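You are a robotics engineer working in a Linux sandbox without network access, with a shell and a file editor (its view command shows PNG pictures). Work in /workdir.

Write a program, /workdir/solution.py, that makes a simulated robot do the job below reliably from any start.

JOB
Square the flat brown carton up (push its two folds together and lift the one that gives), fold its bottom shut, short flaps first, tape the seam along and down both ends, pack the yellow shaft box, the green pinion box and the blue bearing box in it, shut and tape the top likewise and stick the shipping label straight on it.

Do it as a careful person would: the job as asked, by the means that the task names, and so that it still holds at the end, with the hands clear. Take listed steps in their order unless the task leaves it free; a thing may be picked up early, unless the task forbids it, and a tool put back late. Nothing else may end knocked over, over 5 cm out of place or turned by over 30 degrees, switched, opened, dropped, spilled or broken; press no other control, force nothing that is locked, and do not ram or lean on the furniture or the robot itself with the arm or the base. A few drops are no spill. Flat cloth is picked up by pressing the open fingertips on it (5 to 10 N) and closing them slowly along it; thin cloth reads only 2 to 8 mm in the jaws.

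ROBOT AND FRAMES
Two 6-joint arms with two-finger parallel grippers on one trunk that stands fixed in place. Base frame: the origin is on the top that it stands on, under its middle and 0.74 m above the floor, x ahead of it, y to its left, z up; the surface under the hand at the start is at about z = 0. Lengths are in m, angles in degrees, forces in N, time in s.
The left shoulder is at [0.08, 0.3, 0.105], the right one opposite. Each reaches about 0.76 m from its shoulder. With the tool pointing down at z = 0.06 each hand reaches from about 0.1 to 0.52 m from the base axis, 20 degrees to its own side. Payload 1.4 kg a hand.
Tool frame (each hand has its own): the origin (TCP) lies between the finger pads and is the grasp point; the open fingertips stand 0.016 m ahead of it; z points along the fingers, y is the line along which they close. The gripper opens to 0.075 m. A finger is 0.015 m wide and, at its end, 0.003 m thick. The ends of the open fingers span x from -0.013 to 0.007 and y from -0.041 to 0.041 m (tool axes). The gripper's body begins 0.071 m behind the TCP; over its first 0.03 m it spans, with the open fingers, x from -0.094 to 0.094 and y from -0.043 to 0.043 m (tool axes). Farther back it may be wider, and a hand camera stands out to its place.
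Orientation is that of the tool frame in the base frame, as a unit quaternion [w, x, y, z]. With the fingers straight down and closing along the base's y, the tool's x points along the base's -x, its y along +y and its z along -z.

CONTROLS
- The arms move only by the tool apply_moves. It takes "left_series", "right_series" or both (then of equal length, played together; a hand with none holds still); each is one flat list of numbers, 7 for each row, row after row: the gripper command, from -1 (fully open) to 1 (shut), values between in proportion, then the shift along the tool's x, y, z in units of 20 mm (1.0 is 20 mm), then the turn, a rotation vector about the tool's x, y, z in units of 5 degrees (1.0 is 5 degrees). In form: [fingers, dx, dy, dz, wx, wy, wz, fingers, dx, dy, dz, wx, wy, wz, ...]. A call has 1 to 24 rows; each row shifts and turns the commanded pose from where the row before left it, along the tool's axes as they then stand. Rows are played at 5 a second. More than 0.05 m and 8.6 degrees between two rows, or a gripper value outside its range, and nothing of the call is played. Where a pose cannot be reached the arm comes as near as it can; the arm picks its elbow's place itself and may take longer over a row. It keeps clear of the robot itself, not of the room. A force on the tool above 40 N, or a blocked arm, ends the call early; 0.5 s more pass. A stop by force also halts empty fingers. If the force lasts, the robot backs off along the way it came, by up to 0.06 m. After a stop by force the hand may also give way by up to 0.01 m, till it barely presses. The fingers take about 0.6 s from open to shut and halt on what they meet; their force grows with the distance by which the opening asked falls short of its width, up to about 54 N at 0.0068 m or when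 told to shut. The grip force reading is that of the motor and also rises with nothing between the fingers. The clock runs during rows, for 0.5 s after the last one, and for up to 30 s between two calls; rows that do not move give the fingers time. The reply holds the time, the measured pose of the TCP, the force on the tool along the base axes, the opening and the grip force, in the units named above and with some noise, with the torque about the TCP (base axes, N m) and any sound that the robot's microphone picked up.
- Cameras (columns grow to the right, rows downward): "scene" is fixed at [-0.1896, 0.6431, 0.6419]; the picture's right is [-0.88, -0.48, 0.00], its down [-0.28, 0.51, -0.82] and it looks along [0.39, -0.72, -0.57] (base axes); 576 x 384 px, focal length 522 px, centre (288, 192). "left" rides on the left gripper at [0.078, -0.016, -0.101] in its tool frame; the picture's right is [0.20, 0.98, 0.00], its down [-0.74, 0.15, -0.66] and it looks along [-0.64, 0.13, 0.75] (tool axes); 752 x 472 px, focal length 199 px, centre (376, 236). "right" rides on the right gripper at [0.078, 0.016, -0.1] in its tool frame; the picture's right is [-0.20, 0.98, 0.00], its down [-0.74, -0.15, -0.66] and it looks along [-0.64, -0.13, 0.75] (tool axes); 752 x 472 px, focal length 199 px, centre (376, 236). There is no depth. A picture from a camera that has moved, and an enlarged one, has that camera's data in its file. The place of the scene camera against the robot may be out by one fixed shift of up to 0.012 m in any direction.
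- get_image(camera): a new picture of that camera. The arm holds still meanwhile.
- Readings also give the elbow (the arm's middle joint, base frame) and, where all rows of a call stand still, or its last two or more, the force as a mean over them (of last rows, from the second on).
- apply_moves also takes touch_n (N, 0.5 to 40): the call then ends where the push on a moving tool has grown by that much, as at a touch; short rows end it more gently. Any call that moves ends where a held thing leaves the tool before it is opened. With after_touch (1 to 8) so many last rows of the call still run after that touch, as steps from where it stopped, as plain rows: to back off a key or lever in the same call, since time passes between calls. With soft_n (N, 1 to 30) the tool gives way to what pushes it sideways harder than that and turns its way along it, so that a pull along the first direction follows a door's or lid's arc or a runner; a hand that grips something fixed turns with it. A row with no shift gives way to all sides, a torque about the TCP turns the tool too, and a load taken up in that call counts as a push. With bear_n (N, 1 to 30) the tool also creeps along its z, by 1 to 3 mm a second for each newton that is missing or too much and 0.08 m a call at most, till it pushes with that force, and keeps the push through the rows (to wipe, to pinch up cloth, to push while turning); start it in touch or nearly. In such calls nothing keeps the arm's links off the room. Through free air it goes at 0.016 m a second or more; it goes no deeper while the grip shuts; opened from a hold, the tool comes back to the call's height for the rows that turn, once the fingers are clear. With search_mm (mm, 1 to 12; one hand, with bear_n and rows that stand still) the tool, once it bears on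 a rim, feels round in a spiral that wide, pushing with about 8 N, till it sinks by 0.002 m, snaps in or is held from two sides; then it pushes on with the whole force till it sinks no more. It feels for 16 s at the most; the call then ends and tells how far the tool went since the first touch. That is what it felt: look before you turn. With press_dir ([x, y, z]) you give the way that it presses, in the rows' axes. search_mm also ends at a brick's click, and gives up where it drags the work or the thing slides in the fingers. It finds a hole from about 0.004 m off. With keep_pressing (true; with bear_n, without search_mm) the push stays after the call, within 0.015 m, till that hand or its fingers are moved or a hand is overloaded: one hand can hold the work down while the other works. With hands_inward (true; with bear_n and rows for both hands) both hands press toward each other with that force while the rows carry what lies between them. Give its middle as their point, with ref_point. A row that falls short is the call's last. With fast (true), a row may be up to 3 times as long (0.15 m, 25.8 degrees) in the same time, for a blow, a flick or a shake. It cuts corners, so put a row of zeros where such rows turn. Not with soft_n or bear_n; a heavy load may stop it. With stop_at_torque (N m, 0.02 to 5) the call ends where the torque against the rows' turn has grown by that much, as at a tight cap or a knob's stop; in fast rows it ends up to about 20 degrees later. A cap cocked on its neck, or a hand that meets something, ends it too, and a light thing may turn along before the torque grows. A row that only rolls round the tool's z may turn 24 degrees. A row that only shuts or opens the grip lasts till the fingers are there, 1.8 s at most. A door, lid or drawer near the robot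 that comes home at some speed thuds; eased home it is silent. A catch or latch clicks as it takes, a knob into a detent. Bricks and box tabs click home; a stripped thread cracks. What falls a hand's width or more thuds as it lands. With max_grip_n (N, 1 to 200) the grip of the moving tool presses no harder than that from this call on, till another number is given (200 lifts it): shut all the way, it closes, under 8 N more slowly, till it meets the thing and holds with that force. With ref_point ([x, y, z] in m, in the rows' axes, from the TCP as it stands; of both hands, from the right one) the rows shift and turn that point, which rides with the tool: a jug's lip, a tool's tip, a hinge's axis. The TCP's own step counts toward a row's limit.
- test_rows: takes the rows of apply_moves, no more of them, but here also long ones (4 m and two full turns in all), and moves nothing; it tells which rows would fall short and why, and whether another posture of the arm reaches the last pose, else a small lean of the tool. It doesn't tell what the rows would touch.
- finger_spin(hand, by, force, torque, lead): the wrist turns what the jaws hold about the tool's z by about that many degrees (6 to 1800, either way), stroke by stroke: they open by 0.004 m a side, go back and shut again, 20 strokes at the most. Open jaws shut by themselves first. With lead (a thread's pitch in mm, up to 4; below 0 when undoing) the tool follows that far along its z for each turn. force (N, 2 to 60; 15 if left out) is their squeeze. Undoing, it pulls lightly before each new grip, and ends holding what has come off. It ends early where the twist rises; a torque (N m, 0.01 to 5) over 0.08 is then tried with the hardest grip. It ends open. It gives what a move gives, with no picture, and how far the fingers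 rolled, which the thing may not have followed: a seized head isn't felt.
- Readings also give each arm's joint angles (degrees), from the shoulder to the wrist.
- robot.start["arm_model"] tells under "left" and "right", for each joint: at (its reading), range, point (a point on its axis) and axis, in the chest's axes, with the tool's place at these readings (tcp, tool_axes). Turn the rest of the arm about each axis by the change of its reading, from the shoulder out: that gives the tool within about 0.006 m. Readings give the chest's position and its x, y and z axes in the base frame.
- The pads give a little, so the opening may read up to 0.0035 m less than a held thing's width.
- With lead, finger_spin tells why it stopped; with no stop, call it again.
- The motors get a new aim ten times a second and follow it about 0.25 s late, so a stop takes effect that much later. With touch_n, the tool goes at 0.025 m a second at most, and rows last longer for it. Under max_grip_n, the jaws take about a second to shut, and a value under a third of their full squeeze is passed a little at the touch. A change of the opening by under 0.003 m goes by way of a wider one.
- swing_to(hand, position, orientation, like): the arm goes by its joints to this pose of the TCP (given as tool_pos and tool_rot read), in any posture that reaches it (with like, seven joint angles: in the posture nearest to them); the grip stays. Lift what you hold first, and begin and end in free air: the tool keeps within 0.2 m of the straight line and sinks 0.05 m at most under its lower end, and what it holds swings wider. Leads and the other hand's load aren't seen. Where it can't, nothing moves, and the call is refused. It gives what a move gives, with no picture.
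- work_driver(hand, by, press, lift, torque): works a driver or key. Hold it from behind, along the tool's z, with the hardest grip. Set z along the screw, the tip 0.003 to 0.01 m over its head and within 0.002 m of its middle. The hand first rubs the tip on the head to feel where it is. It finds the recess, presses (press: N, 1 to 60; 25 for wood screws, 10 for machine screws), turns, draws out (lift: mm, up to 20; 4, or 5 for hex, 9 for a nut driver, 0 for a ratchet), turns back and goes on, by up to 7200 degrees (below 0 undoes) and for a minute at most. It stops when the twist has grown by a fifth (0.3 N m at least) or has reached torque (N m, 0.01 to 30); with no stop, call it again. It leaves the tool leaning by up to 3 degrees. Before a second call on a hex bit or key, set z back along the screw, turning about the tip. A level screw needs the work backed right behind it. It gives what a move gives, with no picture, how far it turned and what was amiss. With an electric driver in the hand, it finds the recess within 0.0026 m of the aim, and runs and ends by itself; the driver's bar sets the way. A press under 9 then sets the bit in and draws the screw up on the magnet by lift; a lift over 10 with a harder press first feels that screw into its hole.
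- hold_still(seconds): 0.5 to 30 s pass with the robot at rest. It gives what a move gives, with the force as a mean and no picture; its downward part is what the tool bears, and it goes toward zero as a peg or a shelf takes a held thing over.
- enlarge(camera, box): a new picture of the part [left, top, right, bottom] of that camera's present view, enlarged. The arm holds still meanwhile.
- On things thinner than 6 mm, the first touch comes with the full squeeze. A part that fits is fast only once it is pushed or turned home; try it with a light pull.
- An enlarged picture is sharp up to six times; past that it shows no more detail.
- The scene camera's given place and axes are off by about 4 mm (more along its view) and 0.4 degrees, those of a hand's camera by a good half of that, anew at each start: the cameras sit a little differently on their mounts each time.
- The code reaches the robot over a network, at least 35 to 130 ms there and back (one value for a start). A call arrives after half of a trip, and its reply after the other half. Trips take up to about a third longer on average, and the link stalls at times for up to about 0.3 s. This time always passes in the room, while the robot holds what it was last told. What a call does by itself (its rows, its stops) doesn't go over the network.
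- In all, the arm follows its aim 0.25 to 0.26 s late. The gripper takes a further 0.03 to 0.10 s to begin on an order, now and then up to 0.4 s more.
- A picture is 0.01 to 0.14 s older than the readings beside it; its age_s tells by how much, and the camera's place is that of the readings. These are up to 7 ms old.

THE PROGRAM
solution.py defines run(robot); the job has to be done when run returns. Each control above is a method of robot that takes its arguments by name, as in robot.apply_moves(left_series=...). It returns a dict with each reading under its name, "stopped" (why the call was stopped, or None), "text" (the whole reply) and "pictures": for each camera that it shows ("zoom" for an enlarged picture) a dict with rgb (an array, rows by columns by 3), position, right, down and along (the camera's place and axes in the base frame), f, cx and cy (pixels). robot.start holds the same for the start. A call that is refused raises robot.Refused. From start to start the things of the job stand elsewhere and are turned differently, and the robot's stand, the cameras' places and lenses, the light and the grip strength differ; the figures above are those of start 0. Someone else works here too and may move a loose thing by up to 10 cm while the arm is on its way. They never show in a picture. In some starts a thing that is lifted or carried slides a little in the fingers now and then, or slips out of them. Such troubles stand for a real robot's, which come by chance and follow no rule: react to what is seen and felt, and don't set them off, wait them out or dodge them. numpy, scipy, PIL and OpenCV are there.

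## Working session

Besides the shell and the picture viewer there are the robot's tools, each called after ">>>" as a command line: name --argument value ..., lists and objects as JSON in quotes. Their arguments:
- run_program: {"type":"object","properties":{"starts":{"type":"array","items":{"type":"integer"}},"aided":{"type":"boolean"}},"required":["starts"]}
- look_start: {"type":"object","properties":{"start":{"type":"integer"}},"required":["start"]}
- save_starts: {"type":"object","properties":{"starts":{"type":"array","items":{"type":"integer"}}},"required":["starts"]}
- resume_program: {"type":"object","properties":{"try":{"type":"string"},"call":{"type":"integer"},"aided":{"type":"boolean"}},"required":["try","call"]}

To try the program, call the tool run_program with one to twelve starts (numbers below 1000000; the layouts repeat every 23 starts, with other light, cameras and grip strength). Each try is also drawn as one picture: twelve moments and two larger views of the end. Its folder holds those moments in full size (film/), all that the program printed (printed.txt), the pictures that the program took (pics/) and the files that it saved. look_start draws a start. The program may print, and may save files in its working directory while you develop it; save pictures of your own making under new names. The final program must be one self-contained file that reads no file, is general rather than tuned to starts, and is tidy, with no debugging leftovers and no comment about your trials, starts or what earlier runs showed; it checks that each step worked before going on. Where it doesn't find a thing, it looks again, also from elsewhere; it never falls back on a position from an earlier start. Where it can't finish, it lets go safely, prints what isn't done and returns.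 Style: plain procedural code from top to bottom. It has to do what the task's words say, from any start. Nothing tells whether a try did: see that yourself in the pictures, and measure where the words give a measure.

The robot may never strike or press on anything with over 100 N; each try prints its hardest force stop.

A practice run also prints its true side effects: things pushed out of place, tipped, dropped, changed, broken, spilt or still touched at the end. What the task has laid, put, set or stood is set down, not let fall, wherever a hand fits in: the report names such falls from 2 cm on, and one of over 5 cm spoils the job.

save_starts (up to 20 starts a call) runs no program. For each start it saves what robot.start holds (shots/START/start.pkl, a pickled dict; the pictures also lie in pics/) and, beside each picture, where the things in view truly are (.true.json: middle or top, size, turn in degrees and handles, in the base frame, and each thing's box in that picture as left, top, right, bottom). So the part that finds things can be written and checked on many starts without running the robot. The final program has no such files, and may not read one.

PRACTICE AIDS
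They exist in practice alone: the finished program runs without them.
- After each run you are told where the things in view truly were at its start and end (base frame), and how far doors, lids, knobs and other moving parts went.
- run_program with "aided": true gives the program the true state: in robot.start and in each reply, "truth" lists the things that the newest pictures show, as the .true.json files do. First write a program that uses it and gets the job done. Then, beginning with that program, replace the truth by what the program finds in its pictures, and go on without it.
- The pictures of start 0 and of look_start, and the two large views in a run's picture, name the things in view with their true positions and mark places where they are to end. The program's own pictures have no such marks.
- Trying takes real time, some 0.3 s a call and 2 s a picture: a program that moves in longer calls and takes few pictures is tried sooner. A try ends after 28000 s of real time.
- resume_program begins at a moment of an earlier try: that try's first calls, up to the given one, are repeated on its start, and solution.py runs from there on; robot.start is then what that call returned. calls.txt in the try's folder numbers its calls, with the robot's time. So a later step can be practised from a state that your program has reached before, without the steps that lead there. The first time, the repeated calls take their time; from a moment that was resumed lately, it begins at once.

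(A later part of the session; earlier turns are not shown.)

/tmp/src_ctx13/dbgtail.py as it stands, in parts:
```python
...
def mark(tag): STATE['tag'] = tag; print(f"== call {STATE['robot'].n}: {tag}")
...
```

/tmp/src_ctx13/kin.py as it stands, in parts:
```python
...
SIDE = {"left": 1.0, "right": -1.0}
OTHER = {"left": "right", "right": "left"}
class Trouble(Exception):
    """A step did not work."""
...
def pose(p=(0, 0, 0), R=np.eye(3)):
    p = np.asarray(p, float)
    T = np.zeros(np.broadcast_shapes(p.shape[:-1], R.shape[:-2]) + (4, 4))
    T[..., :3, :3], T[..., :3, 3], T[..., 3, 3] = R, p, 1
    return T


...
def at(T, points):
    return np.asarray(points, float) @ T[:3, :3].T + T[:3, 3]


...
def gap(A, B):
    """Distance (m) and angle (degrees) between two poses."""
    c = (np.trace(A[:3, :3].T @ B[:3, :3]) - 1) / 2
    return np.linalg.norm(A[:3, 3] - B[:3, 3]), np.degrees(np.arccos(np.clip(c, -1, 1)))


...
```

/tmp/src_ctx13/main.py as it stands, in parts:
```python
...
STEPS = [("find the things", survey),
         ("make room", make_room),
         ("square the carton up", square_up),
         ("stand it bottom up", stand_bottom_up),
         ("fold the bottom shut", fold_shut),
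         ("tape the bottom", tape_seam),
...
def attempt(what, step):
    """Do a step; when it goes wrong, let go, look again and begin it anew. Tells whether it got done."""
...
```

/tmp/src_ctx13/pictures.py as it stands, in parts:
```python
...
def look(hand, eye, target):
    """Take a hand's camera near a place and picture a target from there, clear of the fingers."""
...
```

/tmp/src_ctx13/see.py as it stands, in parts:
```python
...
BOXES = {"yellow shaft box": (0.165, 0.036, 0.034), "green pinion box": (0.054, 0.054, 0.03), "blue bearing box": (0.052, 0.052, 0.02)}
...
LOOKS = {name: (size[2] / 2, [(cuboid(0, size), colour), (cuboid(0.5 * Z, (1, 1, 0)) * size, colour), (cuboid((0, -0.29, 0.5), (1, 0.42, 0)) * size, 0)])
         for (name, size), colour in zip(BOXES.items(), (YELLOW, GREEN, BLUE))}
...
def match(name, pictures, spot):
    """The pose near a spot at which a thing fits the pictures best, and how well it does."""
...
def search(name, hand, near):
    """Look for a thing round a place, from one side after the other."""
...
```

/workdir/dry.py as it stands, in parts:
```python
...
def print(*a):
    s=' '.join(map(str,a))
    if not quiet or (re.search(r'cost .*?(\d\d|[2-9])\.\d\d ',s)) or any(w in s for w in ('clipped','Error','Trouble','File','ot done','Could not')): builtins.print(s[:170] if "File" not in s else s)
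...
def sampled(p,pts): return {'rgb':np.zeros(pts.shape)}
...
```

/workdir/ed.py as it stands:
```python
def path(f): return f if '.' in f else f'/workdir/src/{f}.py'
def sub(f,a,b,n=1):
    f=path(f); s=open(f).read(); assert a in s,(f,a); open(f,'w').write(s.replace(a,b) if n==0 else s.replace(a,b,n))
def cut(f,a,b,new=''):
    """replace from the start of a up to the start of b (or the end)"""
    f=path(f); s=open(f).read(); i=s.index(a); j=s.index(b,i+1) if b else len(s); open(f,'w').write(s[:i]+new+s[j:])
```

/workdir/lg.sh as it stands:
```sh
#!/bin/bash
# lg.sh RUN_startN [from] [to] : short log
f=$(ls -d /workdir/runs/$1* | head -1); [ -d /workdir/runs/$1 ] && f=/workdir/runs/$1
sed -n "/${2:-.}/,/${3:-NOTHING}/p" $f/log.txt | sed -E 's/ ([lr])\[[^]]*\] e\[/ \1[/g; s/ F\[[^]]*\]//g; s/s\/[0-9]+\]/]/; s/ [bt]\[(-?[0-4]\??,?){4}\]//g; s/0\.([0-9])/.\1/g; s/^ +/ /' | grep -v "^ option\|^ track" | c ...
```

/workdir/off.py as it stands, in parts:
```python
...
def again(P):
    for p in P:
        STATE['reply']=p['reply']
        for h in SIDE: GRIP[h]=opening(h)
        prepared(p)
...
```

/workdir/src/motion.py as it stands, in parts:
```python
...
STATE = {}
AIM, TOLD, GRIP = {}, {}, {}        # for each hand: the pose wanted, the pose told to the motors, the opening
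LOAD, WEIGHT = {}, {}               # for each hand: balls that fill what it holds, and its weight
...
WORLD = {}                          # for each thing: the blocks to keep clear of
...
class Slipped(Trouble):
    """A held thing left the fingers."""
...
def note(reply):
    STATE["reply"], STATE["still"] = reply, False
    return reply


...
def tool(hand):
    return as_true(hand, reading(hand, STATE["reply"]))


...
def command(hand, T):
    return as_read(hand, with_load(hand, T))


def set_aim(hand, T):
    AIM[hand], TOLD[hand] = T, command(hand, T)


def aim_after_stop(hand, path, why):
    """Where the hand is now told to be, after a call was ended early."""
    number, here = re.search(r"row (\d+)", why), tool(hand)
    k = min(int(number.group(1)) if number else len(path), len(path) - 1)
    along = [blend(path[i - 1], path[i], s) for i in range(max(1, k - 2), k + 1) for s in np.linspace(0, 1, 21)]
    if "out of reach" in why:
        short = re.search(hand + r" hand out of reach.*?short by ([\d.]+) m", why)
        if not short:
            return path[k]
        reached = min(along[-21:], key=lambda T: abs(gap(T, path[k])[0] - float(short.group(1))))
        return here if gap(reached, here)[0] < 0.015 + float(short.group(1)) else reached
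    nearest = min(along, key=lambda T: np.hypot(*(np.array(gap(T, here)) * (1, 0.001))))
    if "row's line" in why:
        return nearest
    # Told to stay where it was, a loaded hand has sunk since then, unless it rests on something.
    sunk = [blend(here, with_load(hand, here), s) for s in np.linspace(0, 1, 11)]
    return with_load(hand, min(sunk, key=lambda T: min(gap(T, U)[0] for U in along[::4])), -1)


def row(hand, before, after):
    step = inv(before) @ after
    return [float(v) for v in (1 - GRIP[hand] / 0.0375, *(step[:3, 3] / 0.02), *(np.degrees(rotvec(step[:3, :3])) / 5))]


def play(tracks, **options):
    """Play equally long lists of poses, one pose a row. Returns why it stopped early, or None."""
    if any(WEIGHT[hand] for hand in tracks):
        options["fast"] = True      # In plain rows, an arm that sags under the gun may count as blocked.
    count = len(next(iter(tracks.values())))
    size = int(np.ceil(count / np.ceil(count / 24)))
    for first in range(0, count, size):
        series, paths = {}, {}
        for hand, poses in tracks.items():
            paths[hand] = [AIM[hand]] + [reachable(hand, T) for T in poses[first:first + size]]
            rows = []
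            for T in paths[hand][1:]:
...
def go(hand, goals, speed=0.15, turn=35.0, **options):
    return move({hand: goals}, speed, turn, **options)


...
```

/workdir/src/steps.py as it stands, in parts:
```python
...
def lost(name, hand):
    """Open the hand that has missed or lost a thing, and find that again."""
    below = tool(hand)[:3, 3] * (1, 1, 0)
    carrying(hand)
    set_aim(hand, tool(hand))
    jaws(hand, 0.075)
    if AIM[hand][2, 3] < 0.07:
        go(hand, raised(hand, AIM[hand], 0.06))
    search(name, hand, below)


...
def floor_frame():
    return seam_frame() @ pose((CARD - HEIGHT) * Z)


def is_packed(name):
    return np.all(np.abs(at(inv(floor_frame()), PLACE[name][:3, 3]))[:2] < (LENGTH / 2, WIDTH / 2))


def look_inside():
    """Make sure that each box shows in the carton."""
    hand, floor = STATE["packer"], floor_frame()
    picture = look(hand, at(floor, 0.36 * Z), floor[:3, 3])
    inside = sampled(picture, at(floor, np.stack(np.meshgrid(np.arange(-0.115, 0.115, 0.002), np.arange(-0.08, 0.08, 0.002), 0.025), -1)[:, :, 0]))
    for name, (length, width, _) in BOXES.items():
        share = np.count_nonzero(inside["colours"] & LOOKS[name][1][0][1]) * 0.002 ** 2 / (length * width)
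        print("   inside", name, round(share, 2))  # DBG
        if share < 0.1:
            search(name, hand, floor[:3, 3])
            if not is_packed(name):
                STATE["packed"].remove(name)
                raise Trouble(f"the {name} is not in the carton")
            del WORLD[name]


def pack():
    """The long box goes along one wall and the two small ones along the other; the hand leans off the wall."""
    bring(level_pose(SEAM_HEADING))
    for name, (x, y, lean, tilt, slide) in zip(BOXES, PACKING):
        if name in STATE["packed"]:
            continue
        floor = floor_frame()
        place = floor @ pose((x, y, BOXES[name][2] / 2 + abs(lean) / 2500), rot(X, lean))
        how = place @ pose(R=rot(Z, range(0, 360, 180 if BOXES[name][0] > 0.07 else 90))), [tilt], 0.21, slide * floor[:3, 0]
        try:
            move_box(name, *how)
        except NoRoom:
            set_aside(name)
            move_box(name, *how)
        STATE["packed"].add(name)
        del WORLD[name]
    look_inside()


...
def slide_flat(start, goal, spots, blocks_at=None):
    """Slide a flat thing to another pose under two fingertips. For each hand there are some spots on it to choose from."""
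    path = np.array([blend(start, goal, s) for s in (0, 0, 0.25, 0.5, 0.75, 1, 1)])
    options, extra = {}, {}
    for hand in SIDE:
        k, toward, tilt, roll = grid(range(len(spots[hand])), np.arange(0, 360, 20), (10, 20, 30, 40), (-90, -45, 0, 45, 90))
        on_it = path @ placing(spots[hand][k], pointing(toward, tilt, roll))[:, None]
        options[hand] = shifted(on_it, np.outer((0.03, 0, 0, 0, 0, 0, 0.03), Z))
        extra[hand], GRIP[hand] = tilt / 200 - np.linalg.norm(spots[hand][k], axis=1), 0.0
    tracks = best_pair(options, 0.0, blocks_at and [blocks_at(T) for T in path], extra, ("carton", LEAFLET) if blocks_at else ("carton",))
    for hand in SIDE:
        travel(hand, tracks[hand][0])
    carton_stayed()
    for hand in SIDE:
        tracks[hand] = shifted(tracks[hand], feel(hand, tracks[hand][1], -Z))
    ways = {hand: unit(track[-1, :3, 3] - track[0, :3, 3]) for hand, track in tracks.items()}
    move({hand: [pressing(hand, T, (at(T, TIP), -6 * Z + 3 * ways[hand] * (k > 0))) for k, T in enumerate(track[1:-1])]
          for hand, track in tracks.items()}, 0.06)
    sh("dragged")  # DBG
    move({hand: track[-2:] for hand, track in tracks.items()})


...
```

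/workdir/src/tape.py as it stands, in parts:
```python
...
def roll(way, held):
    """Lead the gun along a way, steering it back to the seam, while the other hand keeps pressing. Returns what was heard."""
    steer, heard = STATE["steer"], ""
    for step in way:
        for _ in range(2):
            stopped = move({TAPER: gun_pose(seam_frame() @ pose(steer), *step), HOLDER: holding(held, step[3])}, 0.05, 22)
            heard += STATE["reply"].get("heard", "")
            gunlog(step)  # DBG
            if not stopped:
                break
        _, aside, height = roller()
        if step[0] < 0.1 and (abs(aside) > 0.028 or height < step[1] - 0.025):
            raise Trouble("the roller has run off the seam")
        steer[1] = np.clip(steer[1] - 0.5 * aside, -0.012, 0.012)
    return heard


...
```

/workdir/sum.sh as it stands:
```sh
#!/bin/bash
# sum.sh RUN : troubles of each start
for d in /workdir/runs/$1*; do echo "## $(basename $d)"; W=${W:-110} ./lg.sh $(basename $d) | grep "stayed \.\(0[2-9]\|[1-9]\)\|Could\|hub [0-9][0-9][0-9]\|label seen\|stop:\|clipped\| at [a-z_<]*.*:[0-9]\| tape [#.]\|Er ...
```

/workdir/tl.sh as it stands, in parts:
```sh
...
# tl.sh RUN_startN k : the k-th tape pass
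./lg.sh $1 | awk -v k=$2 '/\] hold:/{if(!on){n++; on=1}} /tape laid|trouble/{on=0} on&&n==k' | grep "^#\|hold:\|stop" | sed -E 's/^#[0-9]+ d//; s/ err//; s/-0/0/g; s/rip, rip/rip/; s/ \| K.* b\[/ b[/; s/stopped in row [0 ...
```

View /workdir/v/a.png

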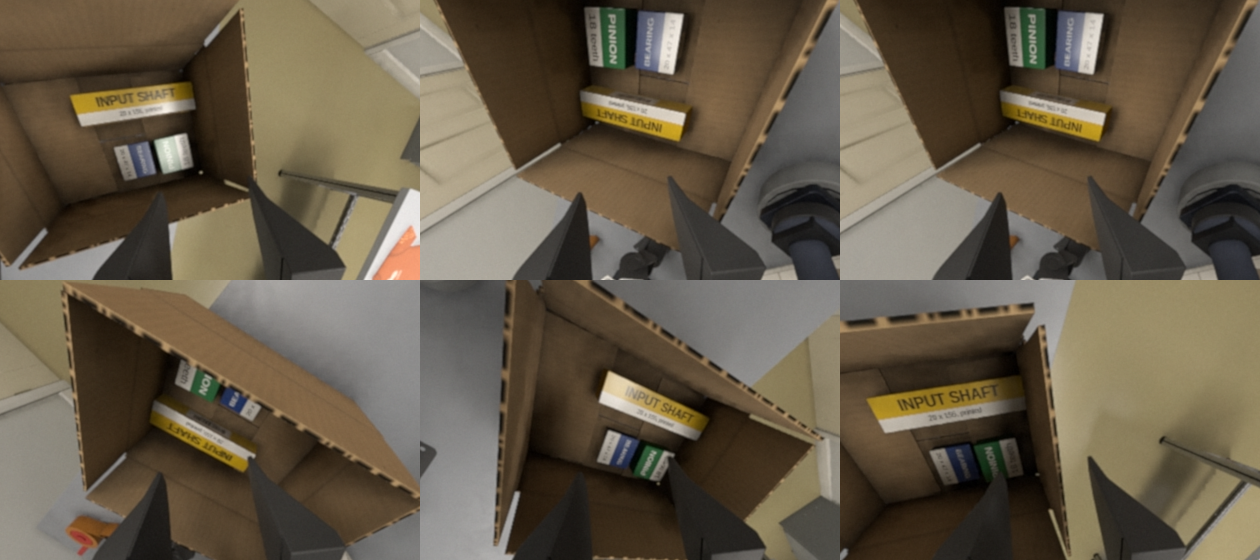

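```bash
cd /workdir && python3 - <<'P'
exec(open('/workdir/ed.py').read())
f='steps' if 'def look_inside' in open('src/steps.py').read() else 'carton'
cut(f,'def look_inside():','def pack():','''def look_inside():
    """Make sure that each box shows in the carton. Glare may hide its colour from one side, but not from all."""
    hand, floor, missing = STATE["packer"], floor_frame(), list(BOXES)
    inside = at(floor, np.stack(np.meshgrid(np.arange(-0.115, 0.115, 0.002), np.arange(-0.08, 0.08, 0.002), 0.025), -1)[:, :, 0])
    for eye in ((0, 0, 0.36), (-0.07, 0, 0.3), (0.1, 0.04, 0.3), (0.08, -0.05, 0.3), (-0.04, 0.07, 0.3)):
        colours = sampled(look(hand, at(floor, eye), floor[:3, 3]), inside)["colours"]
        shares = {name: np.count_nonzero(colours & LOOKS[name][1][0][1]) * 0.002 ** 2 / np.prod(BOXES[name][:2]) for name in BOXES}
        print("   inside", np.round(list(shares.values()), 2))  # DBG
        missing = [name for name in missing if shares[name] < 0.1]
        if not missing:
            return
    for name in missing:
        search(name, hand, floor[:3, 3])
        if not is_packed(name):
            STATE["packed"].remove(name)
            raise Trouble(f"the {name} is not in the carton")
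        del WORLD[name]


''')
sub('motion','''    STATE["reply"], STATE["still"] = reply, False
''','''    STATE.update(reply=reply, still=False, heard=STATE.get("heard", "") + reply.get("heard", ""))
''')
sub('motion','''def aim_after_stop(''','''def swing(hand, T):
    """Tell the hand a pose close by outright; rows only tell it steps from its last pose. Tells whether that worked."""
    told = command(hand, T)
    x, y, z, w = Rotation.from_matrix(told[:3, :3]).as_quat().tolist()
    try:
        reply = STATE["robot"].swing_to(hand=hand, position=told[:3, 3].tolist(), orientation=[w, x, y, z],
                                        like=list(STATE["reply"][hand + "_joint angles"]))
    except STATE["robot"].Refused as e:  # DBG
        print("   stop: refused", str(e)[:200]); return False  # DBG
    except STATE["robot"].Refused:
        return False
    note(reply)
    set_aim(hand, tool(hand) if reply["stopped"] else T)
    print("   swing", hand, reply["stopped"], np.round(gap(tool(hand), T), 3))  # DBG
    return not reply["stopped"]


def aim_after_stop(''')
sub('motion','''        for hand in SIDE:
            if why and (hand in paths or "now the measured one" in why):
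                set_aim(hand, aim_after_stop(hand, paths.get(hand, [AIM[hand]] * 2), why))
        if why:
            if "as was asked" not in why: print("   stop:", why)  # DBG
            if "left the tool" in why:
                raise Slipped("it slipped out of the fingers")
            return why
    return None
''','''        if why and "as was asked" not in why: print("   stop:", why)  # DBG
        if why and not get_over(why, paths):
            return why
    return None
''')
sub('motion','''def row(hand, before, after):''','''def get_over(why, paths):
    """Take note of a call that was ended early, and tell whether it is safe to go on all the same.

    An arm that only sags under the gun may count as blocked as its call ends; both hands are then sent to their aims again."""
    aims = dict(AIM)
    for hand in SIDE:
        if hand in paths or "now the measured one" in why:
            set_aim(hand, aim_after_stop(hand, paths.get(hand, [AIM[hand]] * 2), why))
    if "left the tool" in why:
        raise Slipped("it slipped out of the fingers")
    for hand, path in paths.items():
        if WEIGHT[hand] and f"row {len(path) - 1} ({hand} hand): the arm was blocked;" in why:
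            go(OTHER[hand], aims[OTHER[hand]], 0.08)
            return swing(hand, aims[hand])
    return False


def row(hand, before, after):''')
sub('motion','''        options["fast"] = True      # In plain rows, an arm that sags under the gun may count as blocked.''','''        options["fast"] = True      # These rows put up with more sag under the gun than plain ones.''')
sub('motion','''    set_aim(hand, tool(hand))
    return True


def travel''','''    if not swing(hand, tool(hand)):
        set_aim(hand, tool(hand))
    return True


def travel''')
sub('tape','''    steer, heard = STATE["steer"], ""
''','''    steer, STATE["heard"] = STATE["steer"], ""
''')
sub('tape','''            heard += STATE["reply"].get("heard", "")
''','')
sub('tape','''    return heard
''','''    return STATE["heard"]
''')
P
cat exp/e34.py; grep -n "def " dry.py | head -30
cat > exp/e36.py <<'P'
STATE['patience']=2
def run(robot):
    for what, step in STEPS[FIRST:]:
        if not attempt(what, step): print('Not done'); return
        mark(what)
    print('Done.')
P
(cat exp/e36.py; echo "FIRST=9") > /tmp/e.py; ./mk.sh /tmp/e.py 074_start97 434
```

```text
def run(robot):
    tape_seam()
5:def print(*a):
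11:    def __init__(s):
20:    def reply(s):
25:    def apply_moves(s,fast=False,**k):
40:    def test_rows(s,**k): return {'text':''}
41:    def hold_still(s,seconds): s.r['clock']+=seconds; return s.reply()
42:    def get_image(s,camera): return {'pictures':{camera:s.start['pictures'][camera]}}
43:    def enlarge(s,camera,box): return {'pictures':{'zoom':s.start['pictures'][camera]}}
44:def take(camera,box=None):
46:def solve_errors(p): pass
47:def learn_tints(p): pass
48:def lab(t): pass
49:def see_carton(*a,**k):
54:def find_flat_carton(p):
56:def table_edge(p,n): return flat_pose(0.644 if n>0.3 else 0.315 if start==4 else 0.37,0,0)
57:def see_leaflet(*a): pass
58:def find_leaflet(p,m):
60:def carton_stayed(): pass
61:def roll_colours(h): return np.zeros((9,9),np.uint8)
62:def look_inside(): look(STATE['packer'], at(floor_frame(), 0.36 * Z), floor_frame()[:3, 3])
64:def sampled(p,pts): return {'rgb':np.zeros(pts.shape)}
65:def is_taped(t): _bl(t); return True
66:def check_label(): h=OTHER[labeller()]; look(h, at(seam_frame(), (0, 0.06*SIDE[h], 0.2)), label_frame()[:3,3])
67:def roller(): return np.array([STATE['step'][0]+0.005+0.02*(STATE['step'][1]>0.02),0,STATE['step'][1]+0.003])
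68:def spot_in(n,*a):
71:def gunlog(s): STATE['step']=s
72:def sh(tag,*a): print(f"[{STATE['reply']['clock']:.0f}s/{time.time()-T0:.0f}]",tag)
11:10:47
```

>>> resume_program --try "074_start97" --call 434 --aided true

```text
start 97: the program ran to its end; ended at 919 s after 124 calls; force stops 0; side effects: none; picture: runs/078_start97/film.png
truly, at the start (base frame, m): flat brown carton middle [0.316, 0.24, 0.002], turned 101.0 degrees; yellow shaft box middle [0.191, 0.015, 0.017], turned -5.0 degrees; flat brown carton inside top [0.359, 0.249, 0.089], turned 101.0 degrees; green pinion box middle [0.181, -0.083, 0.015], turned -57.0 degrees; blue bearing box middle [0.326, -0.017, 0.01], turned 109.0 degrees; shipping label middle [0.085, 0.606, 0.075], turned 89.0 degrees; flat brown carton front bottom flap middle [0.408, 0.258, 0.002], turned to 0.0 degrees (shut 90.0, open 0.0); flat brown carton left bottom flap middle [0.411, 0.223, 0.009], turned to 0.0 degrees (shut 90.0, open 0.0); flat brown carton left wall middle [0.322, 0.206, 0.009], turned to 2.0 degrees (shut 90.0, open 0.0); flat brown carton back bottom flap middle [0.374, 0.425, 0.012], turned to 0.0 degrees (shut 90.0, open 0.0); flat brown carton back wall middle [0.282, 0.407, 0.012], turned to 178.0 degrees (shut 90.0, open 0.0); flat brown carton front top flap middle [0.224, 0.222, 0.002], turned to 0.0 degrees (shut 90.0, open 0.0); flat brown carton left top flap middle [0.234, 0.188, 0.009], turned to 0.0 degrees (shut 90.0, open 0.0); flat brown carton back top flap middle [0.19, 0.388, 0.012], turned to 0.0 degrees (shut 90.0, open 0.0); red tape gun middle [0.264, 0.67, 0.029], turned -90.0 degrees
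truly, at the end (base frame, m): flat brown carton middle [0.286, -0.072, 0.052], turned -155.0 degrees; shipping label middle [0.257, -0.029, 0.105], turned -65.0 degrees; flat brown carton left top flap middle [0.319, 0.038, 0.099], turned to 89.7 degrees (shut 90.0, open 0.0); flat brown carton front top flap middle [0.268, -0.033, 0.103], turned to 90.0 degrees (shut 90.0, open 0.0); flat brown carton back top flap middle [0.227, 0.044, 0.103], turned to 90.0 degrees (shut 90.0, open 0.0); flat brown carton left wall middle [0.357, 0.057, 0.052], turned to 88.6 degrees (shut 90.0, open 0.0); flat brown carton back wall middle [0.208, 0.083, 0.052], turned to 91.4 degrees (shut 90.0, open 0.0); flat brown carton right top flap middle [0.176, -0.028, 0.099], turned to 89.7 degrees (shut 90.0, open 0.0)
truly, parts that move: flat brown carton front bottom flap turns from 90 (shut) to 0 (open) degrees: 0 at the start, 0 to 90.3 on the way, 90 at the end; flat brown carton left bottom flap turns from 90 (shut) to 0 (open) degrees: 0 at the start, 0 to 90 on the way, 89.7 at the end; flat brown carton left wall turns from 90 (shut) to 0 (open) degrees: 2 at the start, 2 to 88.9 on the way, 88.6 at the end; flat brown carton back bottom flap turns from 90 (shut) to 0 (open) degrees: 0 at the start, 0 to 90.3 on the way, 90 at the end; flat brown carton back wall turns from 90 (shut) to 0 (open) degrees: 178 at the start, 91.1 to 178 on the way, 91.4 at the end; flat brown carton front top flap turns from 90 (shut) to 0 (open) degrees: 0 at the start, 0 to 90.3 on the way, 90 at the end; flat brown carton left top flap turns from 90 (shut) to 0 (open) degrees: 0 at the start, 0 to 127.3 on the way, 89.7 at the end; flat brown carton back top flap turns from 90 (shut) to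 0 (open) degrees: 0 at the start, 0 to 90.3 on the way, 90 at the end
```

```bash
cd /workdir; W=110 ./lg.sh 078 | sed -E 's/stopped in row ([0-9]+) .left hand.: the arm was blocked.*/B\1/; s/^#[0-9]+ d//; s/ err//' | head -75 | tr '\n' ';'
```

```text
 TEXT 724 taken; saw tape gun left [.204 .5  ] .90 [-1  8] -.1; stop: B21; swing left None [.011 2.326]; stop: B20; swing left None [.007 1.606]; hub 0 2259 2348 1591;[761] hold: r[31 45 52] 16d | K[.244 .002 .052] yaw-156 up+z~0 c89 b[90?,90,90,90] t[90,89,90,90]; stop: B3; swing left None [.007 1.72 ];[4 4 -7] a77[-6 2 -14] K[5 5] 1 ;[11 0 -7] a78[-6 2 -13] K[5 5] 1 ;[14 3 -8] a78[-8 1 -12] K[5 5] 1 rip;[15 -3 -0] a77[-8 0 -11] K[5 5] 1 snap, rip;[16 2 -12] a77[-8 1 -12] K[5 5] 1 snap, rip;[16 2 -12] a77[-9 1 -12] K[5 5] 1 ;[16 1 -10] a77[-9 2 -12] K[5 5] 1 rip;[17 0 -10] a77[-9 2 -12] K[5 5] 1 ;[23 -3 -3] a78[-9 1 -11] K[5 5] 1 ;[45 -2 -4] a81[-7 1 -12] K[5 5] 1 ;[20 -7 10] a77[-6 1 -11] K[5 5] 1 ;[16 -4 8] a77[-4 -0 -9] K[5 5] 1 rip;[9 -1 6] a77[-6 -0 -8] K[5 5] 1 rip; settle right .012 2.7; swing right None [0.    .151];[786] hold: r[8 32 42] 11d w.0090 | K[.248 .005 .052] yaw-155 up+z~0 c89 b[90?,90,90,90] t[90,90,90,90];[10 0 6] a77[-5 -1 -7] K[5 5] 1 rip;[9 2 5] a68[-7 0 -6] K[5 5] 1 rip;[6 4 3] a53[-9 -1 -5] K[5 5] 1 rip, rip;[7 3 1] a40[-11 -1 -3] K[5 5] 1 rip, rip;[7 2 1] a35[-11 -1 -2] K[5 5] 1 ;[13 0 -5] a33[-11 -2 -4] K[5 5] 1 ;[13 -2 0] a29[-11 -2 -3] K[5 5] 1 ;[11 -1 2] a26[-7 1 -3] K[5 5] 1 rip;[10 -1 2] a26[-7 1 -4] K[5 5] 1 ;[10 3 4] a27[-7 1 -3] K[5 5] 1 rip, snap, rip;[8 3 -0] a44[-6 1 -6] K[5 5] 1 ;[9 -0 1] a52[-3 1 -8] K[5 5] 1 snap;[11 -2 -0] a53[-8 -1 -7] K[5 5] 1 ;[14 -1 -2] a58[-6 1 -9] K[5 5] 1 ; saw tape gun left [.202 .497] .89 [-1  8] .8;== call 497: tape laid; carton .93 c91 [ 1 -3  1] [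 0  0 -1] c2.4; carton .92 c91 [ 1 -3  1] [ 0  0 -1] c2.4; tape ###############.##########################################################################;== call 514: tape the top; saw shipping label left [.089 .61 ] .90 [4 4] -.3; pinch -30 33 1 .71; label lifted (array([144., 599.,  16.]), -24, 44, [.086, .157])  .0001; label above (array([  3., -32.,  57.]), 1, 36, [.136, .191])  .0001; label pressed (array([ -5., -33.,   7.]), 1, 0, [.105, .12])  .0001; label pressed (array([ -6., -33.,  -1.]), 1, 0, [.105, .105])  .0102; label pressed (array([ -6., -32.,  -1.]), 1, 0, [.105, .105])  .0102; carton .83 c92 [ 1 -3  1] [0 0 0] c3.4; carton .79 c92 [ 0 -4  1] [0 0 1] c3.4; carton .81 c92 [ 0 -4  1] [0 0 0] c3.4; label end (array([ -4., -31.,  -1.]), -1, 0, [.105, .105])  .0102; label seen [106. 103.] [76. 99.] .0 7614;== call 555: stick the label on;== call 558: put things back;Done.;== call 558: end;
```

```bash
cd /workdir && cat > heard.py <<'P'
import glob,re,sys
for d in sorted(glob.glob('runs/'+sys.argv[1]+'_*')):
    out='';ez=[]
    for l in open(d+'/log.txt'):
        m=re.match(r"#\d+ d\[(\S+) (\S+) (\S+)\] a\S+ err\[(\S+) (\S+) (\S+)\] K\[.*?\] \S+ ?(.*)",l)
        if m:
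            if out.endswith(':') or not out: out+=f' z{m[6]} '
            out+=''.join('S' if w=='snap' else 'r' if w=='rip' else '?' for w in re.findall(r'\w+',m[7]))+'.'
        if 'tape laid' in l or ': trouble' in l: out+=' :'
    print(d[5:],out)
P
python3 heard.py '07[34]'
```

```text
073_start69  z-10 .r..r.r.r...r.r.r.rr.rr.rr....r..r..S... : : : :
073_start70  z-7 ..r.r..r..r....r.r.rr.rr.rr....r..r..S... : z-6 ..r.r.r.r....r.r.r.rr.rr.rr....r..rSr..S... :
073_start71  z-8 ..r.r.r.r...r.r.r.r.rr.rr....r..r..S... : z-8 ..r.r.r.r....r..r.r.rr.rr....r..rSr..S... :
073_start72  z-10 ..r.r..r......r.r.r.r.rr.rr....r..r..S... : z-10 ..r.Sr.Sr..r....r.r.r.rr.rr.rr....r..rSr..S... :
073_start73  z-6 ..r...r.....Sr..r.r.rr.rr.r....r..r..S... : z-5 ..r.r.r.r.....r..r.rr.rr.r....r..r..S... : z-4 ..r.r.r....r.r.r.r.rr.rr....r..rSr..S... :
073_start75  z-11 ..r.r...r.r...r..r.r.r.rr.rr.rr....r..r..S... : z-11 ..r.r.r.r....r.r.r.rr.rr.rr....r..r.Sr..S. :
073_start77  z-13 ..r...r.r..r...r.r.r.rr.rr....r..r..S... : z-15 ..r.Sr.Sr..r....r.r.r.rr.rr.rr....r..rSr..S... :
073_start81  : : z-14 ..r.r..r....r.r.r.rr.rr.rr....r..r..S... : z-12 ..r.r..r.....r.r.r.r.rr.rr....r..r.Sr..S. :
073_start82  z-11 ..r...r.r.....r..r.rr.r.rr....r..r..S... : z-8 ..r.rSr..r....r.r.rr.rr.rr....r..rSr..S... :
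073_start86  z-5 ..r.r.r.r....r.r.r.rr.r.rr....r..r..S... : z-6 ..r.r.r.r.r....r.r.rr.rr.rr....r..r.Sr..S. :
073_start88  z-5 ..r.r...r.r.r....r.r.r..S.............. : z-5 ..r.r.r.r..r...r.r.r.rr.rr....r..r..S... : z-6 ..r.r.r.r............... : z-6 ..r.r.r.r.r....r.r.rr.rr.rr....r..r.Sr..S. :
073_start91  z-8 ..r...r.r..r..r..r.rr.r.rr....r..r..S... : z-9 ..r.r.....r.r.r.rr.rr.rr....r..rSr..S... :
074_start101  z-9 ..r.r..r.....r.r.r.r.rr.rr....r..r..S... : z-5 ..r.r.r.r....r.r.r.r.rr.rr....r..rSr..S... :
074_start102  z-6 ..r.r.r.r.r....r.r.r.rr.rr....r..r..S... : z-7 ..r.r.r.r....r.r.r.rr.rr.rr....r..rSr..S... :
074_start103  z-5 ..r.r.r.r..r...r.r.r.rr.rr....r..r..S... : : : :
074_start106  z-9 ..r...r.....r.r.r.rr.r.rr....r..r..S... : z-7 ..r.r.r.r.....r.r.r.r.rr.rr....r..rSr..S... :
074_start107  z-11 ..r.r..r...r...r.r.r.rr.rr....r..r..S... : z-10 ..r.Sr.Sr..r.....r.r.r.rr.rr.rr....r..r.Sr..S. :
074_start108  z-5 ..r.r....r.r.r.r.rr.rr....r..r..S... : z-7 ..r.r...r.r.r....r.r.r.rr.rr.rr....r..rSr..S... :
074_start110  z-9 ..r.r.r.r......r.r.r.rr.rr.rr....r..r..S... : z-10 ..r.r.r.r....r.r.r.rr.rr.rr....r..rSr.r.S... :
074_start112  z-7 ..r..r.r....r.r.r.rr.rr.rr....r..r..S... : z-8 ..r.r.r..r....r.r.rr.rr.rr....r..rSr..S... :
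074_start113  z-10 ..r...r.....r.r.r.rr.r.rr....r..r..S... : z-10 ..r.Sr.Sr..r.r....r.r.rr.rr.rr....r..rSr..S... :
074_start92  z-11 ..r.r.r.r..r...r.r.rr.rr.rr....r..r..S... : z-11 ..r.r.r.r....r.r.r.r.rr.rr....r..r.Sr..S. :
074_start97  : z-15 ...r...r.r.....r.r.r.r.rr.rr....r..r..S... : : z-11 .. : :
074_start99  z-11 ..r..r.r...r..r.r.r.rr.rr....r..r..S... : z-12 ..r..r.r.....r.r.r.rr.rr.rr....r..rSr..S... :
```

```bash
cd /workdir && for d in runs/07[134]*; do echo $(basename $d) $(grep -h "pinch" $d/log.txt | tail -1 | cut -c9-22) $(grep -h "label \(above\|end\)" $d/log.txt | sed -E 's/.*array..([^]]*)..., *(-?[0-9]+),.*/[\1] \2/') $(grep -h "saw shipping" $d/log.txt | tail -1 | sed 's/.*err//') $(grep -B30 "label lifted" $d/log.txt | grep "carton" | tail -1| sed 's/.*err//') "seen" $(grep "label seen" $d/log.txt | awk '{print $(NF-1)}'); done | grep -v " seen$"
```

```text
071_start27 -25 33 1 0.6 [ -8., -49., 58] 1 [-17., -48., -1] 2 [1 0] 0.2 [1 5 1] [ 0 0 -1] c0.9 seen 0.0
071_start28 -30 33 1 0.76 [ 6., -41., 58] 1 [ -3., -40., -1] 1 [0 2] -0.2 [ 0 -1 1] [0 0 0] c2.9 seen -1.2
071_start39 -25 33 1 0.6 [ -4., -40., 57] 1 [ -9., -38., -1] 2 [-3 1] 0.5 [-1 -3 1] [0 0 0] c1.2 seen -1.8
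071_start46 -25 39 1 1.12 [ 3., 56., 57] 3 [-4., 57., -1] 3 [-2 2] 0.1 [4 2 1] [0 0 1] c1.8 seen 0.0
071_start48 -30 33 -1 0.7 [-1., 51., 56] 1 [-11., 48., -1] 1 [-4 2] -0.4 [0 3 1] [0 0 1] c2.0 seen 0.0
071_start58 -30 33 -1 0.7 [ 1., 50., 56] 0 [-9., 48., -1] 1 [-3 1] -0.4 [0 2 1] [0 0 1] c1.1 seen 0.0
073_start70 -30 33 1 0.7 [ -4., -35., 55] 1 [-15., -36., -1] 0 [-1 -2] 0.4 [-3 -2 1] [0 0 1] c1.2 seen 0.0
073_start71 -35 33 -1 0.9 [-1., 52., 56] 1 [-11., 51., -1] 1 [-2 2] -0.3 [2 2 1] [0 0 1] c2.2 seen 0.0
073_start72 -30 33 1 0.71 [ -4., -43., 55] 2 [-14., -41., -1] 1 [-2 -3] 0.5 [-1 -3 1] [0 0 1] c3.5 seen 0.0
073_start73 -30 33 1 0.71 [ -4., -47., 56] 1 [-12., -45., -1] 1 [1 2] 0.0 [-1 -1 1] [0 0 0] c1.2 seen -0.9
073_start75 -25 39 1 0.77 [ -2., -32., 57] 1 [ -7., -29., -1] 0 [3 2] -0.4 [-2 1 1] [0 0 0] c1.2 seen 0.0
073_start77 -35 39 1 0.97 [ -5., -36., 57] 3 [ -9., -35., -1] 2 [1 3] -1.3 [-2 -1 1] [ 0 0 -1] c0.3 seen -2.7
073_start81 -35 27 -1 0.7 [-2., 47., 58] 1 [-10., 44., -1] 1 [-2 -1] 0.0 [1 0 1] [0 0 1] c1.6 seen 0.0
073_start82 -30 33 1 0.71 [ 2., -34., 56] 1 [ 1., -32., -1] 3 [1 4] 0.2 [ 2 -1 1] [0 0 0] c-1.0 seen -2.1
073_start86 -35 33 1 0.79 [ 0., -31., 59] 1 [ -6., -33., -1] 1 [-1 4] 0.3 [-1 -2 1] [0 0 0] c1.8 seen -1.3
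073_start88 -35 39 1 0.98 [ 0., -33., 64] -1 [-10., -33., -1] -2 [1 3] 0.4 [-1 0 1] [0 0 0] c1.5 seen 1.8
073_start91 -35 33 1 0.78 [ -1., -36., 57] 2 [ -8., -36., -1] 1 [-1 3] -0.1 [4 0 1] [0 0 0] c2.0 seen 0.0
074_start101 -35 33 1 0.81 [ -3., -36., 61] 1 [-13., -37., -1] 0 [-1 3] 0.2 [2 2 1] [0 0 0] c1.9 seen 0.0
074_start102 -35 39 1 0.99 [ -4., -34., 65] 1 [-17., -33., -1] 0 [0 3] -0.2 [0 1 1] [0 0 0] c2.1 seen 0.0
074_start106 -30 33 1 0.71 [ -2., -38., 60] 1 [-10., -37., -1] 1 [-3 -2] 0.3 [-4 2 1] [0 0 1] c1.2 seen -1.2
074_start107 -30 39 1 0.89 [ 2., -37., 56] 2 [ -5., -36., -1] 2 [-4 0] 0.5 [-3 -1 1] [0 0 0] c3.6 seen -1.6
074_start108 -30 33 1 0.71 [ -2., -31., 59] 2 [-10., -29., -1] 1 [-3 0] 0.5 [-1 0 1] [0 0 0] c1.7 seen -0.7
074_start110 -35 33 1 0.85 [ -1., -32., 61] 0 [-12., -30., -1] -1 [-5 -3] 0.3 [-2 -3 1] [0 0 0] c1.4 seen 0.0
074_start112 -35 33 1 0.82 [ -0., -36., 56] 3 [ -7., -40., -1] 5 [3 2] -0.1 [-4 0 1] [0 0 0] c-1.6 seen -5.4
074_start113 -30 33 1 0.71 [ -6., -30., 59] 1 [-13., -28., -1] 0 [-3 0] 0.7 [-2 -1 1] [0 0 0] c0.7 seen 0.0
074_start92 -25 39 1 1.09 [ 1., 53., 53] 4 [-9., 56., -1] 4 [2 2] -0.2 [2 1 1] [0 0 1] c2.1 seen 4.0
074_start99 -35 33 1 0.8 [ -6., -31., 63] 2 [-14., -32., -1] 2 [2 0] 0.1 [-2 -4 1] [0 0 1] c2.8 seen -1.5
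```

```bash
cd /workdir && cat src/parts.txt && wc -l src/*.py && cat mk.sh && cat sum.sh && cat exp/e33.py && cat src/label.py
```

```text
cat: src/parts.txt: No such file or directory
```

```bash
cd /workdir && ls; cat parts.txt; wc -l src/*.py; cat mk.sh; cat sum.sh; cat exp/e33.py
```

```text
cal.py
cal058.pkl
costs.py
dr.sh
dry.py
ed.py
exp
fitarm.py
fitk.py
heard.py
lg.sh
mk.sh
off.py
parts.txt
pics
pr.sh
runs
sheet.py
shots
solution.py
sq.py
src
start0
sum.sh
t.py
tl.sh
v
src/kin.py src/shapes.py src/motion.py src/pictures.py src/calibrate.py src/fit.py src/see.py src/carton.py src/steps.py src/tape.py src/label.py src/room.py src/main.py
    40 src/aid.py
    90 src/calibrate.py
   210 src/carton.py
   126 src/dbg.py
    28 src/dbgtail.py
   132 src/fit.py
   181 src/kin.py
    98 src/label.py
    73 src/main.py
   453 src/motion.py
    92 src/pictures.py
    63 src/room.py
   298 src/see.py
   130 src/shapes.py
   306 src/steps.py
   290 src/tape.py
  2610 total
#!/bin/bash
# usage: mk.sh exp.py [run call] -> solution.py = lib + debug + experiment (+ state saved at that call)
cd /workdir
cat $(cat parts.txt) src/dbg.py "$1" src/dbgtail.py > solution.py
if [ -n "$2" ]; then python3 - "$2" "$3" >> solution.py <<'P'
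import sys,glob,pickle,base64,zlib
s=pickle.load(open(sorted(glob.glob(f'runs/{sys.argv[1]}*/snaps.pkl'))[-1],'rb'))[int(sys.argv[2])]
print('SAVED =',repr(base64.b64encode(zlib.compress(s)).decode()))
P
fi
python3 -c "import ast;ast.parse(open('/workdir/solution.py').read())"
date +%T
#!/bin/bash
# sum.sh RUN : troubles of each start
for d in /workdir/runs/$1*; do echo "## $(basename $d)"; W=${W:-110} ./lg.sh $(basename $d) | grep "stayed \.\(0[2-9]\|[1-9]\)\|Could\|hub [0-9][0-9][0-9]\|label seen\|stop:\|clipped\| at [a-z_<]*.*:[0-9]\| tape [#.]\|Error\|File\|Done\|Not done\|TEXT" | sed -E 's/#{12,}/#+/g; s/stopped in row [0-9]+ //; s/; the commanded.*//' | uniq -c | sed 's/^ *1 //; s/^ *//' | tr '\n' ';' | cut -c1-${C:-1100}; echo; done
STATE['patience']=2
```

```bash
cd /workdir && cat src/label.py
```

```text
# ---------------------------------------------------------------- the label

PINCH = np.array([-0.037, -0.003, 0.0])


def labeller():
    return nearer_hand(PLACE[LABEL][:3, 3])


def label_frame():
    """Where the label is to lie: on the long flap that is farther from the feeder."""
    return seam_frame() @ pose(-0.04 * SIDE[labeller()] * Y)


def laying_way():
    """Poses of the label's pinched end: down on to the flap with the free end first, then back off it."""
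    places = ((-0.029, 0.08), (-0.029, 0.055), (-0.034, 0.043), (-0.041, 0.028), (-0.045, 0.01), (-0.055, 0.015), (-0.085, 0.024))
    return label_frame() @ pose([(x, 0, z) for x, z in places], rot(Y, 27))


def take_label():
    """Pinch the end that stands out from the feeder. Returns the tool's pose against that end."""
    hand = labeller()
    GRIP[hand] = 0.03
    search(LABEL, hand, PLACE[LABEL][:3, 3])
    askew, slope, side = grid(np.arange(-55, 56, 5), np.arange(15, 46, 6), (1, -1))
    holds = placing(np.zeros(3), frame(heading(askew), np.outer(side, Z)))
    pinches = PLACE[LABEL] @ pose(PINCH, rot(Y, slope)) @ holds
    extra = awkwardness(hand, laying_way()[::2] @ holds[:, None], 0.01, [carton_at()] * 4) + (askew / 90) ** 2 + (slope / 50) ** 4
    before, T = best_option(hand, np.stack([pinches @ pose(-0.035 * Z), pinches], 1), 0.03, extra=extra, but=[LABEL])
    held = holds[np.argmin(np.abs(pinches - T).sum((1, 2)))]
    k = np.argmin(np.abs(pinches - T).sum((1, 2))); print("   pinch", askew[k], slope[k], side[k], extra[k].round(2))  # DBG
    travel(hand, before)
    go(hand, T, 0.04)
    jaws(hand, 0.0, max_grip_n=200)
    out = -PLACE[LABEL][:3, 0]
    go(hand, [raised(hand, shifted(T, d * out), height) for d, height in ((0.02, 0.02), (0.03, 0.04), (0.04, 0.08))], 0.03)
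    carrying(hand, carried(inv(held), np.vstack([string_of((0, y, 0), (0.08, y, -0.015), 0.012, 4) for y in (-0.028, 0.028)])))
    lab("lifted")  # DBG
    return held


def press_label(x, y):
    """Press the free hand's fingertips on a place of the label. Returns the way back."""
    hand = OTHER[labeller()]
    toward, tilt = grid(np.arange(70, 111, 10), np.arange(10, 41, 5))
    options = label_frame() @ touching(np.array([x, y, 0]), pointing(-SIDE[hand] * toward, tilt, 0), -Z, 0.03)
    high, low = best_option(hand, np.stack([shifted(options, 0.03 * Z), options], 1), 0.03, [carton_at()] * 2, [body_now(OTHER[hand])] * 2)
    GRIP[hand] = 0.03
    travel(hand, high)
    go(hand, [low, pressing(hand, low, (at(low, TIP), -8 * Z))], 0.05)
    pause(1)
    lab("pressed")  # DBG
    return [low, high]


def check_label():
    """Make sure that the whole label lies on the top, square with the carton."""
    hand, S = OTHER[labeller()], seam_frame()
    picture = look(hand, at(S, (0, 0.06 * SIDE[hand], 0.2)), label_frame()[:3, 3])
    x, y = np.meshgrid(np.arange(-0.11, 0.11, 0.001), SIDE[hand] * np.arange(-0.07, 0.085, 0.001))
    top = sampled(picture, at(S, np.stack([x, y, 0 * x], -1)))
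    paper = cv2.morphologyEx(np.uint8(top["colours"] & BROWN == 0) & top["seen"], cv2.MORPH_OPEN, np.ones((15, 15)))
    _, size, angle = cv2.minAreaRect(cv2.findNonZero(paper)) if paper.any() else (0, (0, 0), 0)
    print("   label seen", np.round(_), np.round(size), round(wrap(angle, 90), 1), paper.sum())  # DBG
    if paper.sum() * 0.001 ** 2 < 0.7 * LABEL_SIZE[0] * LABEL_SIZE[1] or abs(wrap(angle, 90)) > 8:
        raise Trouble("the label does not lie straight on the carton")


def stick_label():
    """Lay its free end on a flap, lower the rest, and press it on with the other hand before letting go."""
    hand, presser = labeller(), OTHER[labeller()]
    try:
        if not len(LOAD[hand]):
            if hand != TAPER:
                bring(level_pose(70))
            STATE["label hold"] = take_label()
        way = laying_way() @ STATE["label hold"]
        travel(hand, way[0])
        carton_stayed()
        lab("above")  # DBG
        go(hand, way[1:5], 0.03)
    except Slipped:
        carrying(hand)
        raise
    carrying(hand)
    back = press_label(0.018, 0)
    jaws(hand, 0.01)
    go(hand, way[5:], 0.03)
    travel(hand, rest_pose(hand))
    go(presser, back, 0.05)
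    for aside in (-0.02, 0.02):
        go(presser, press_label(-0.018, aside), 0.05)
    see_carton()
    lab("end")  # DBG
    check_label()
```

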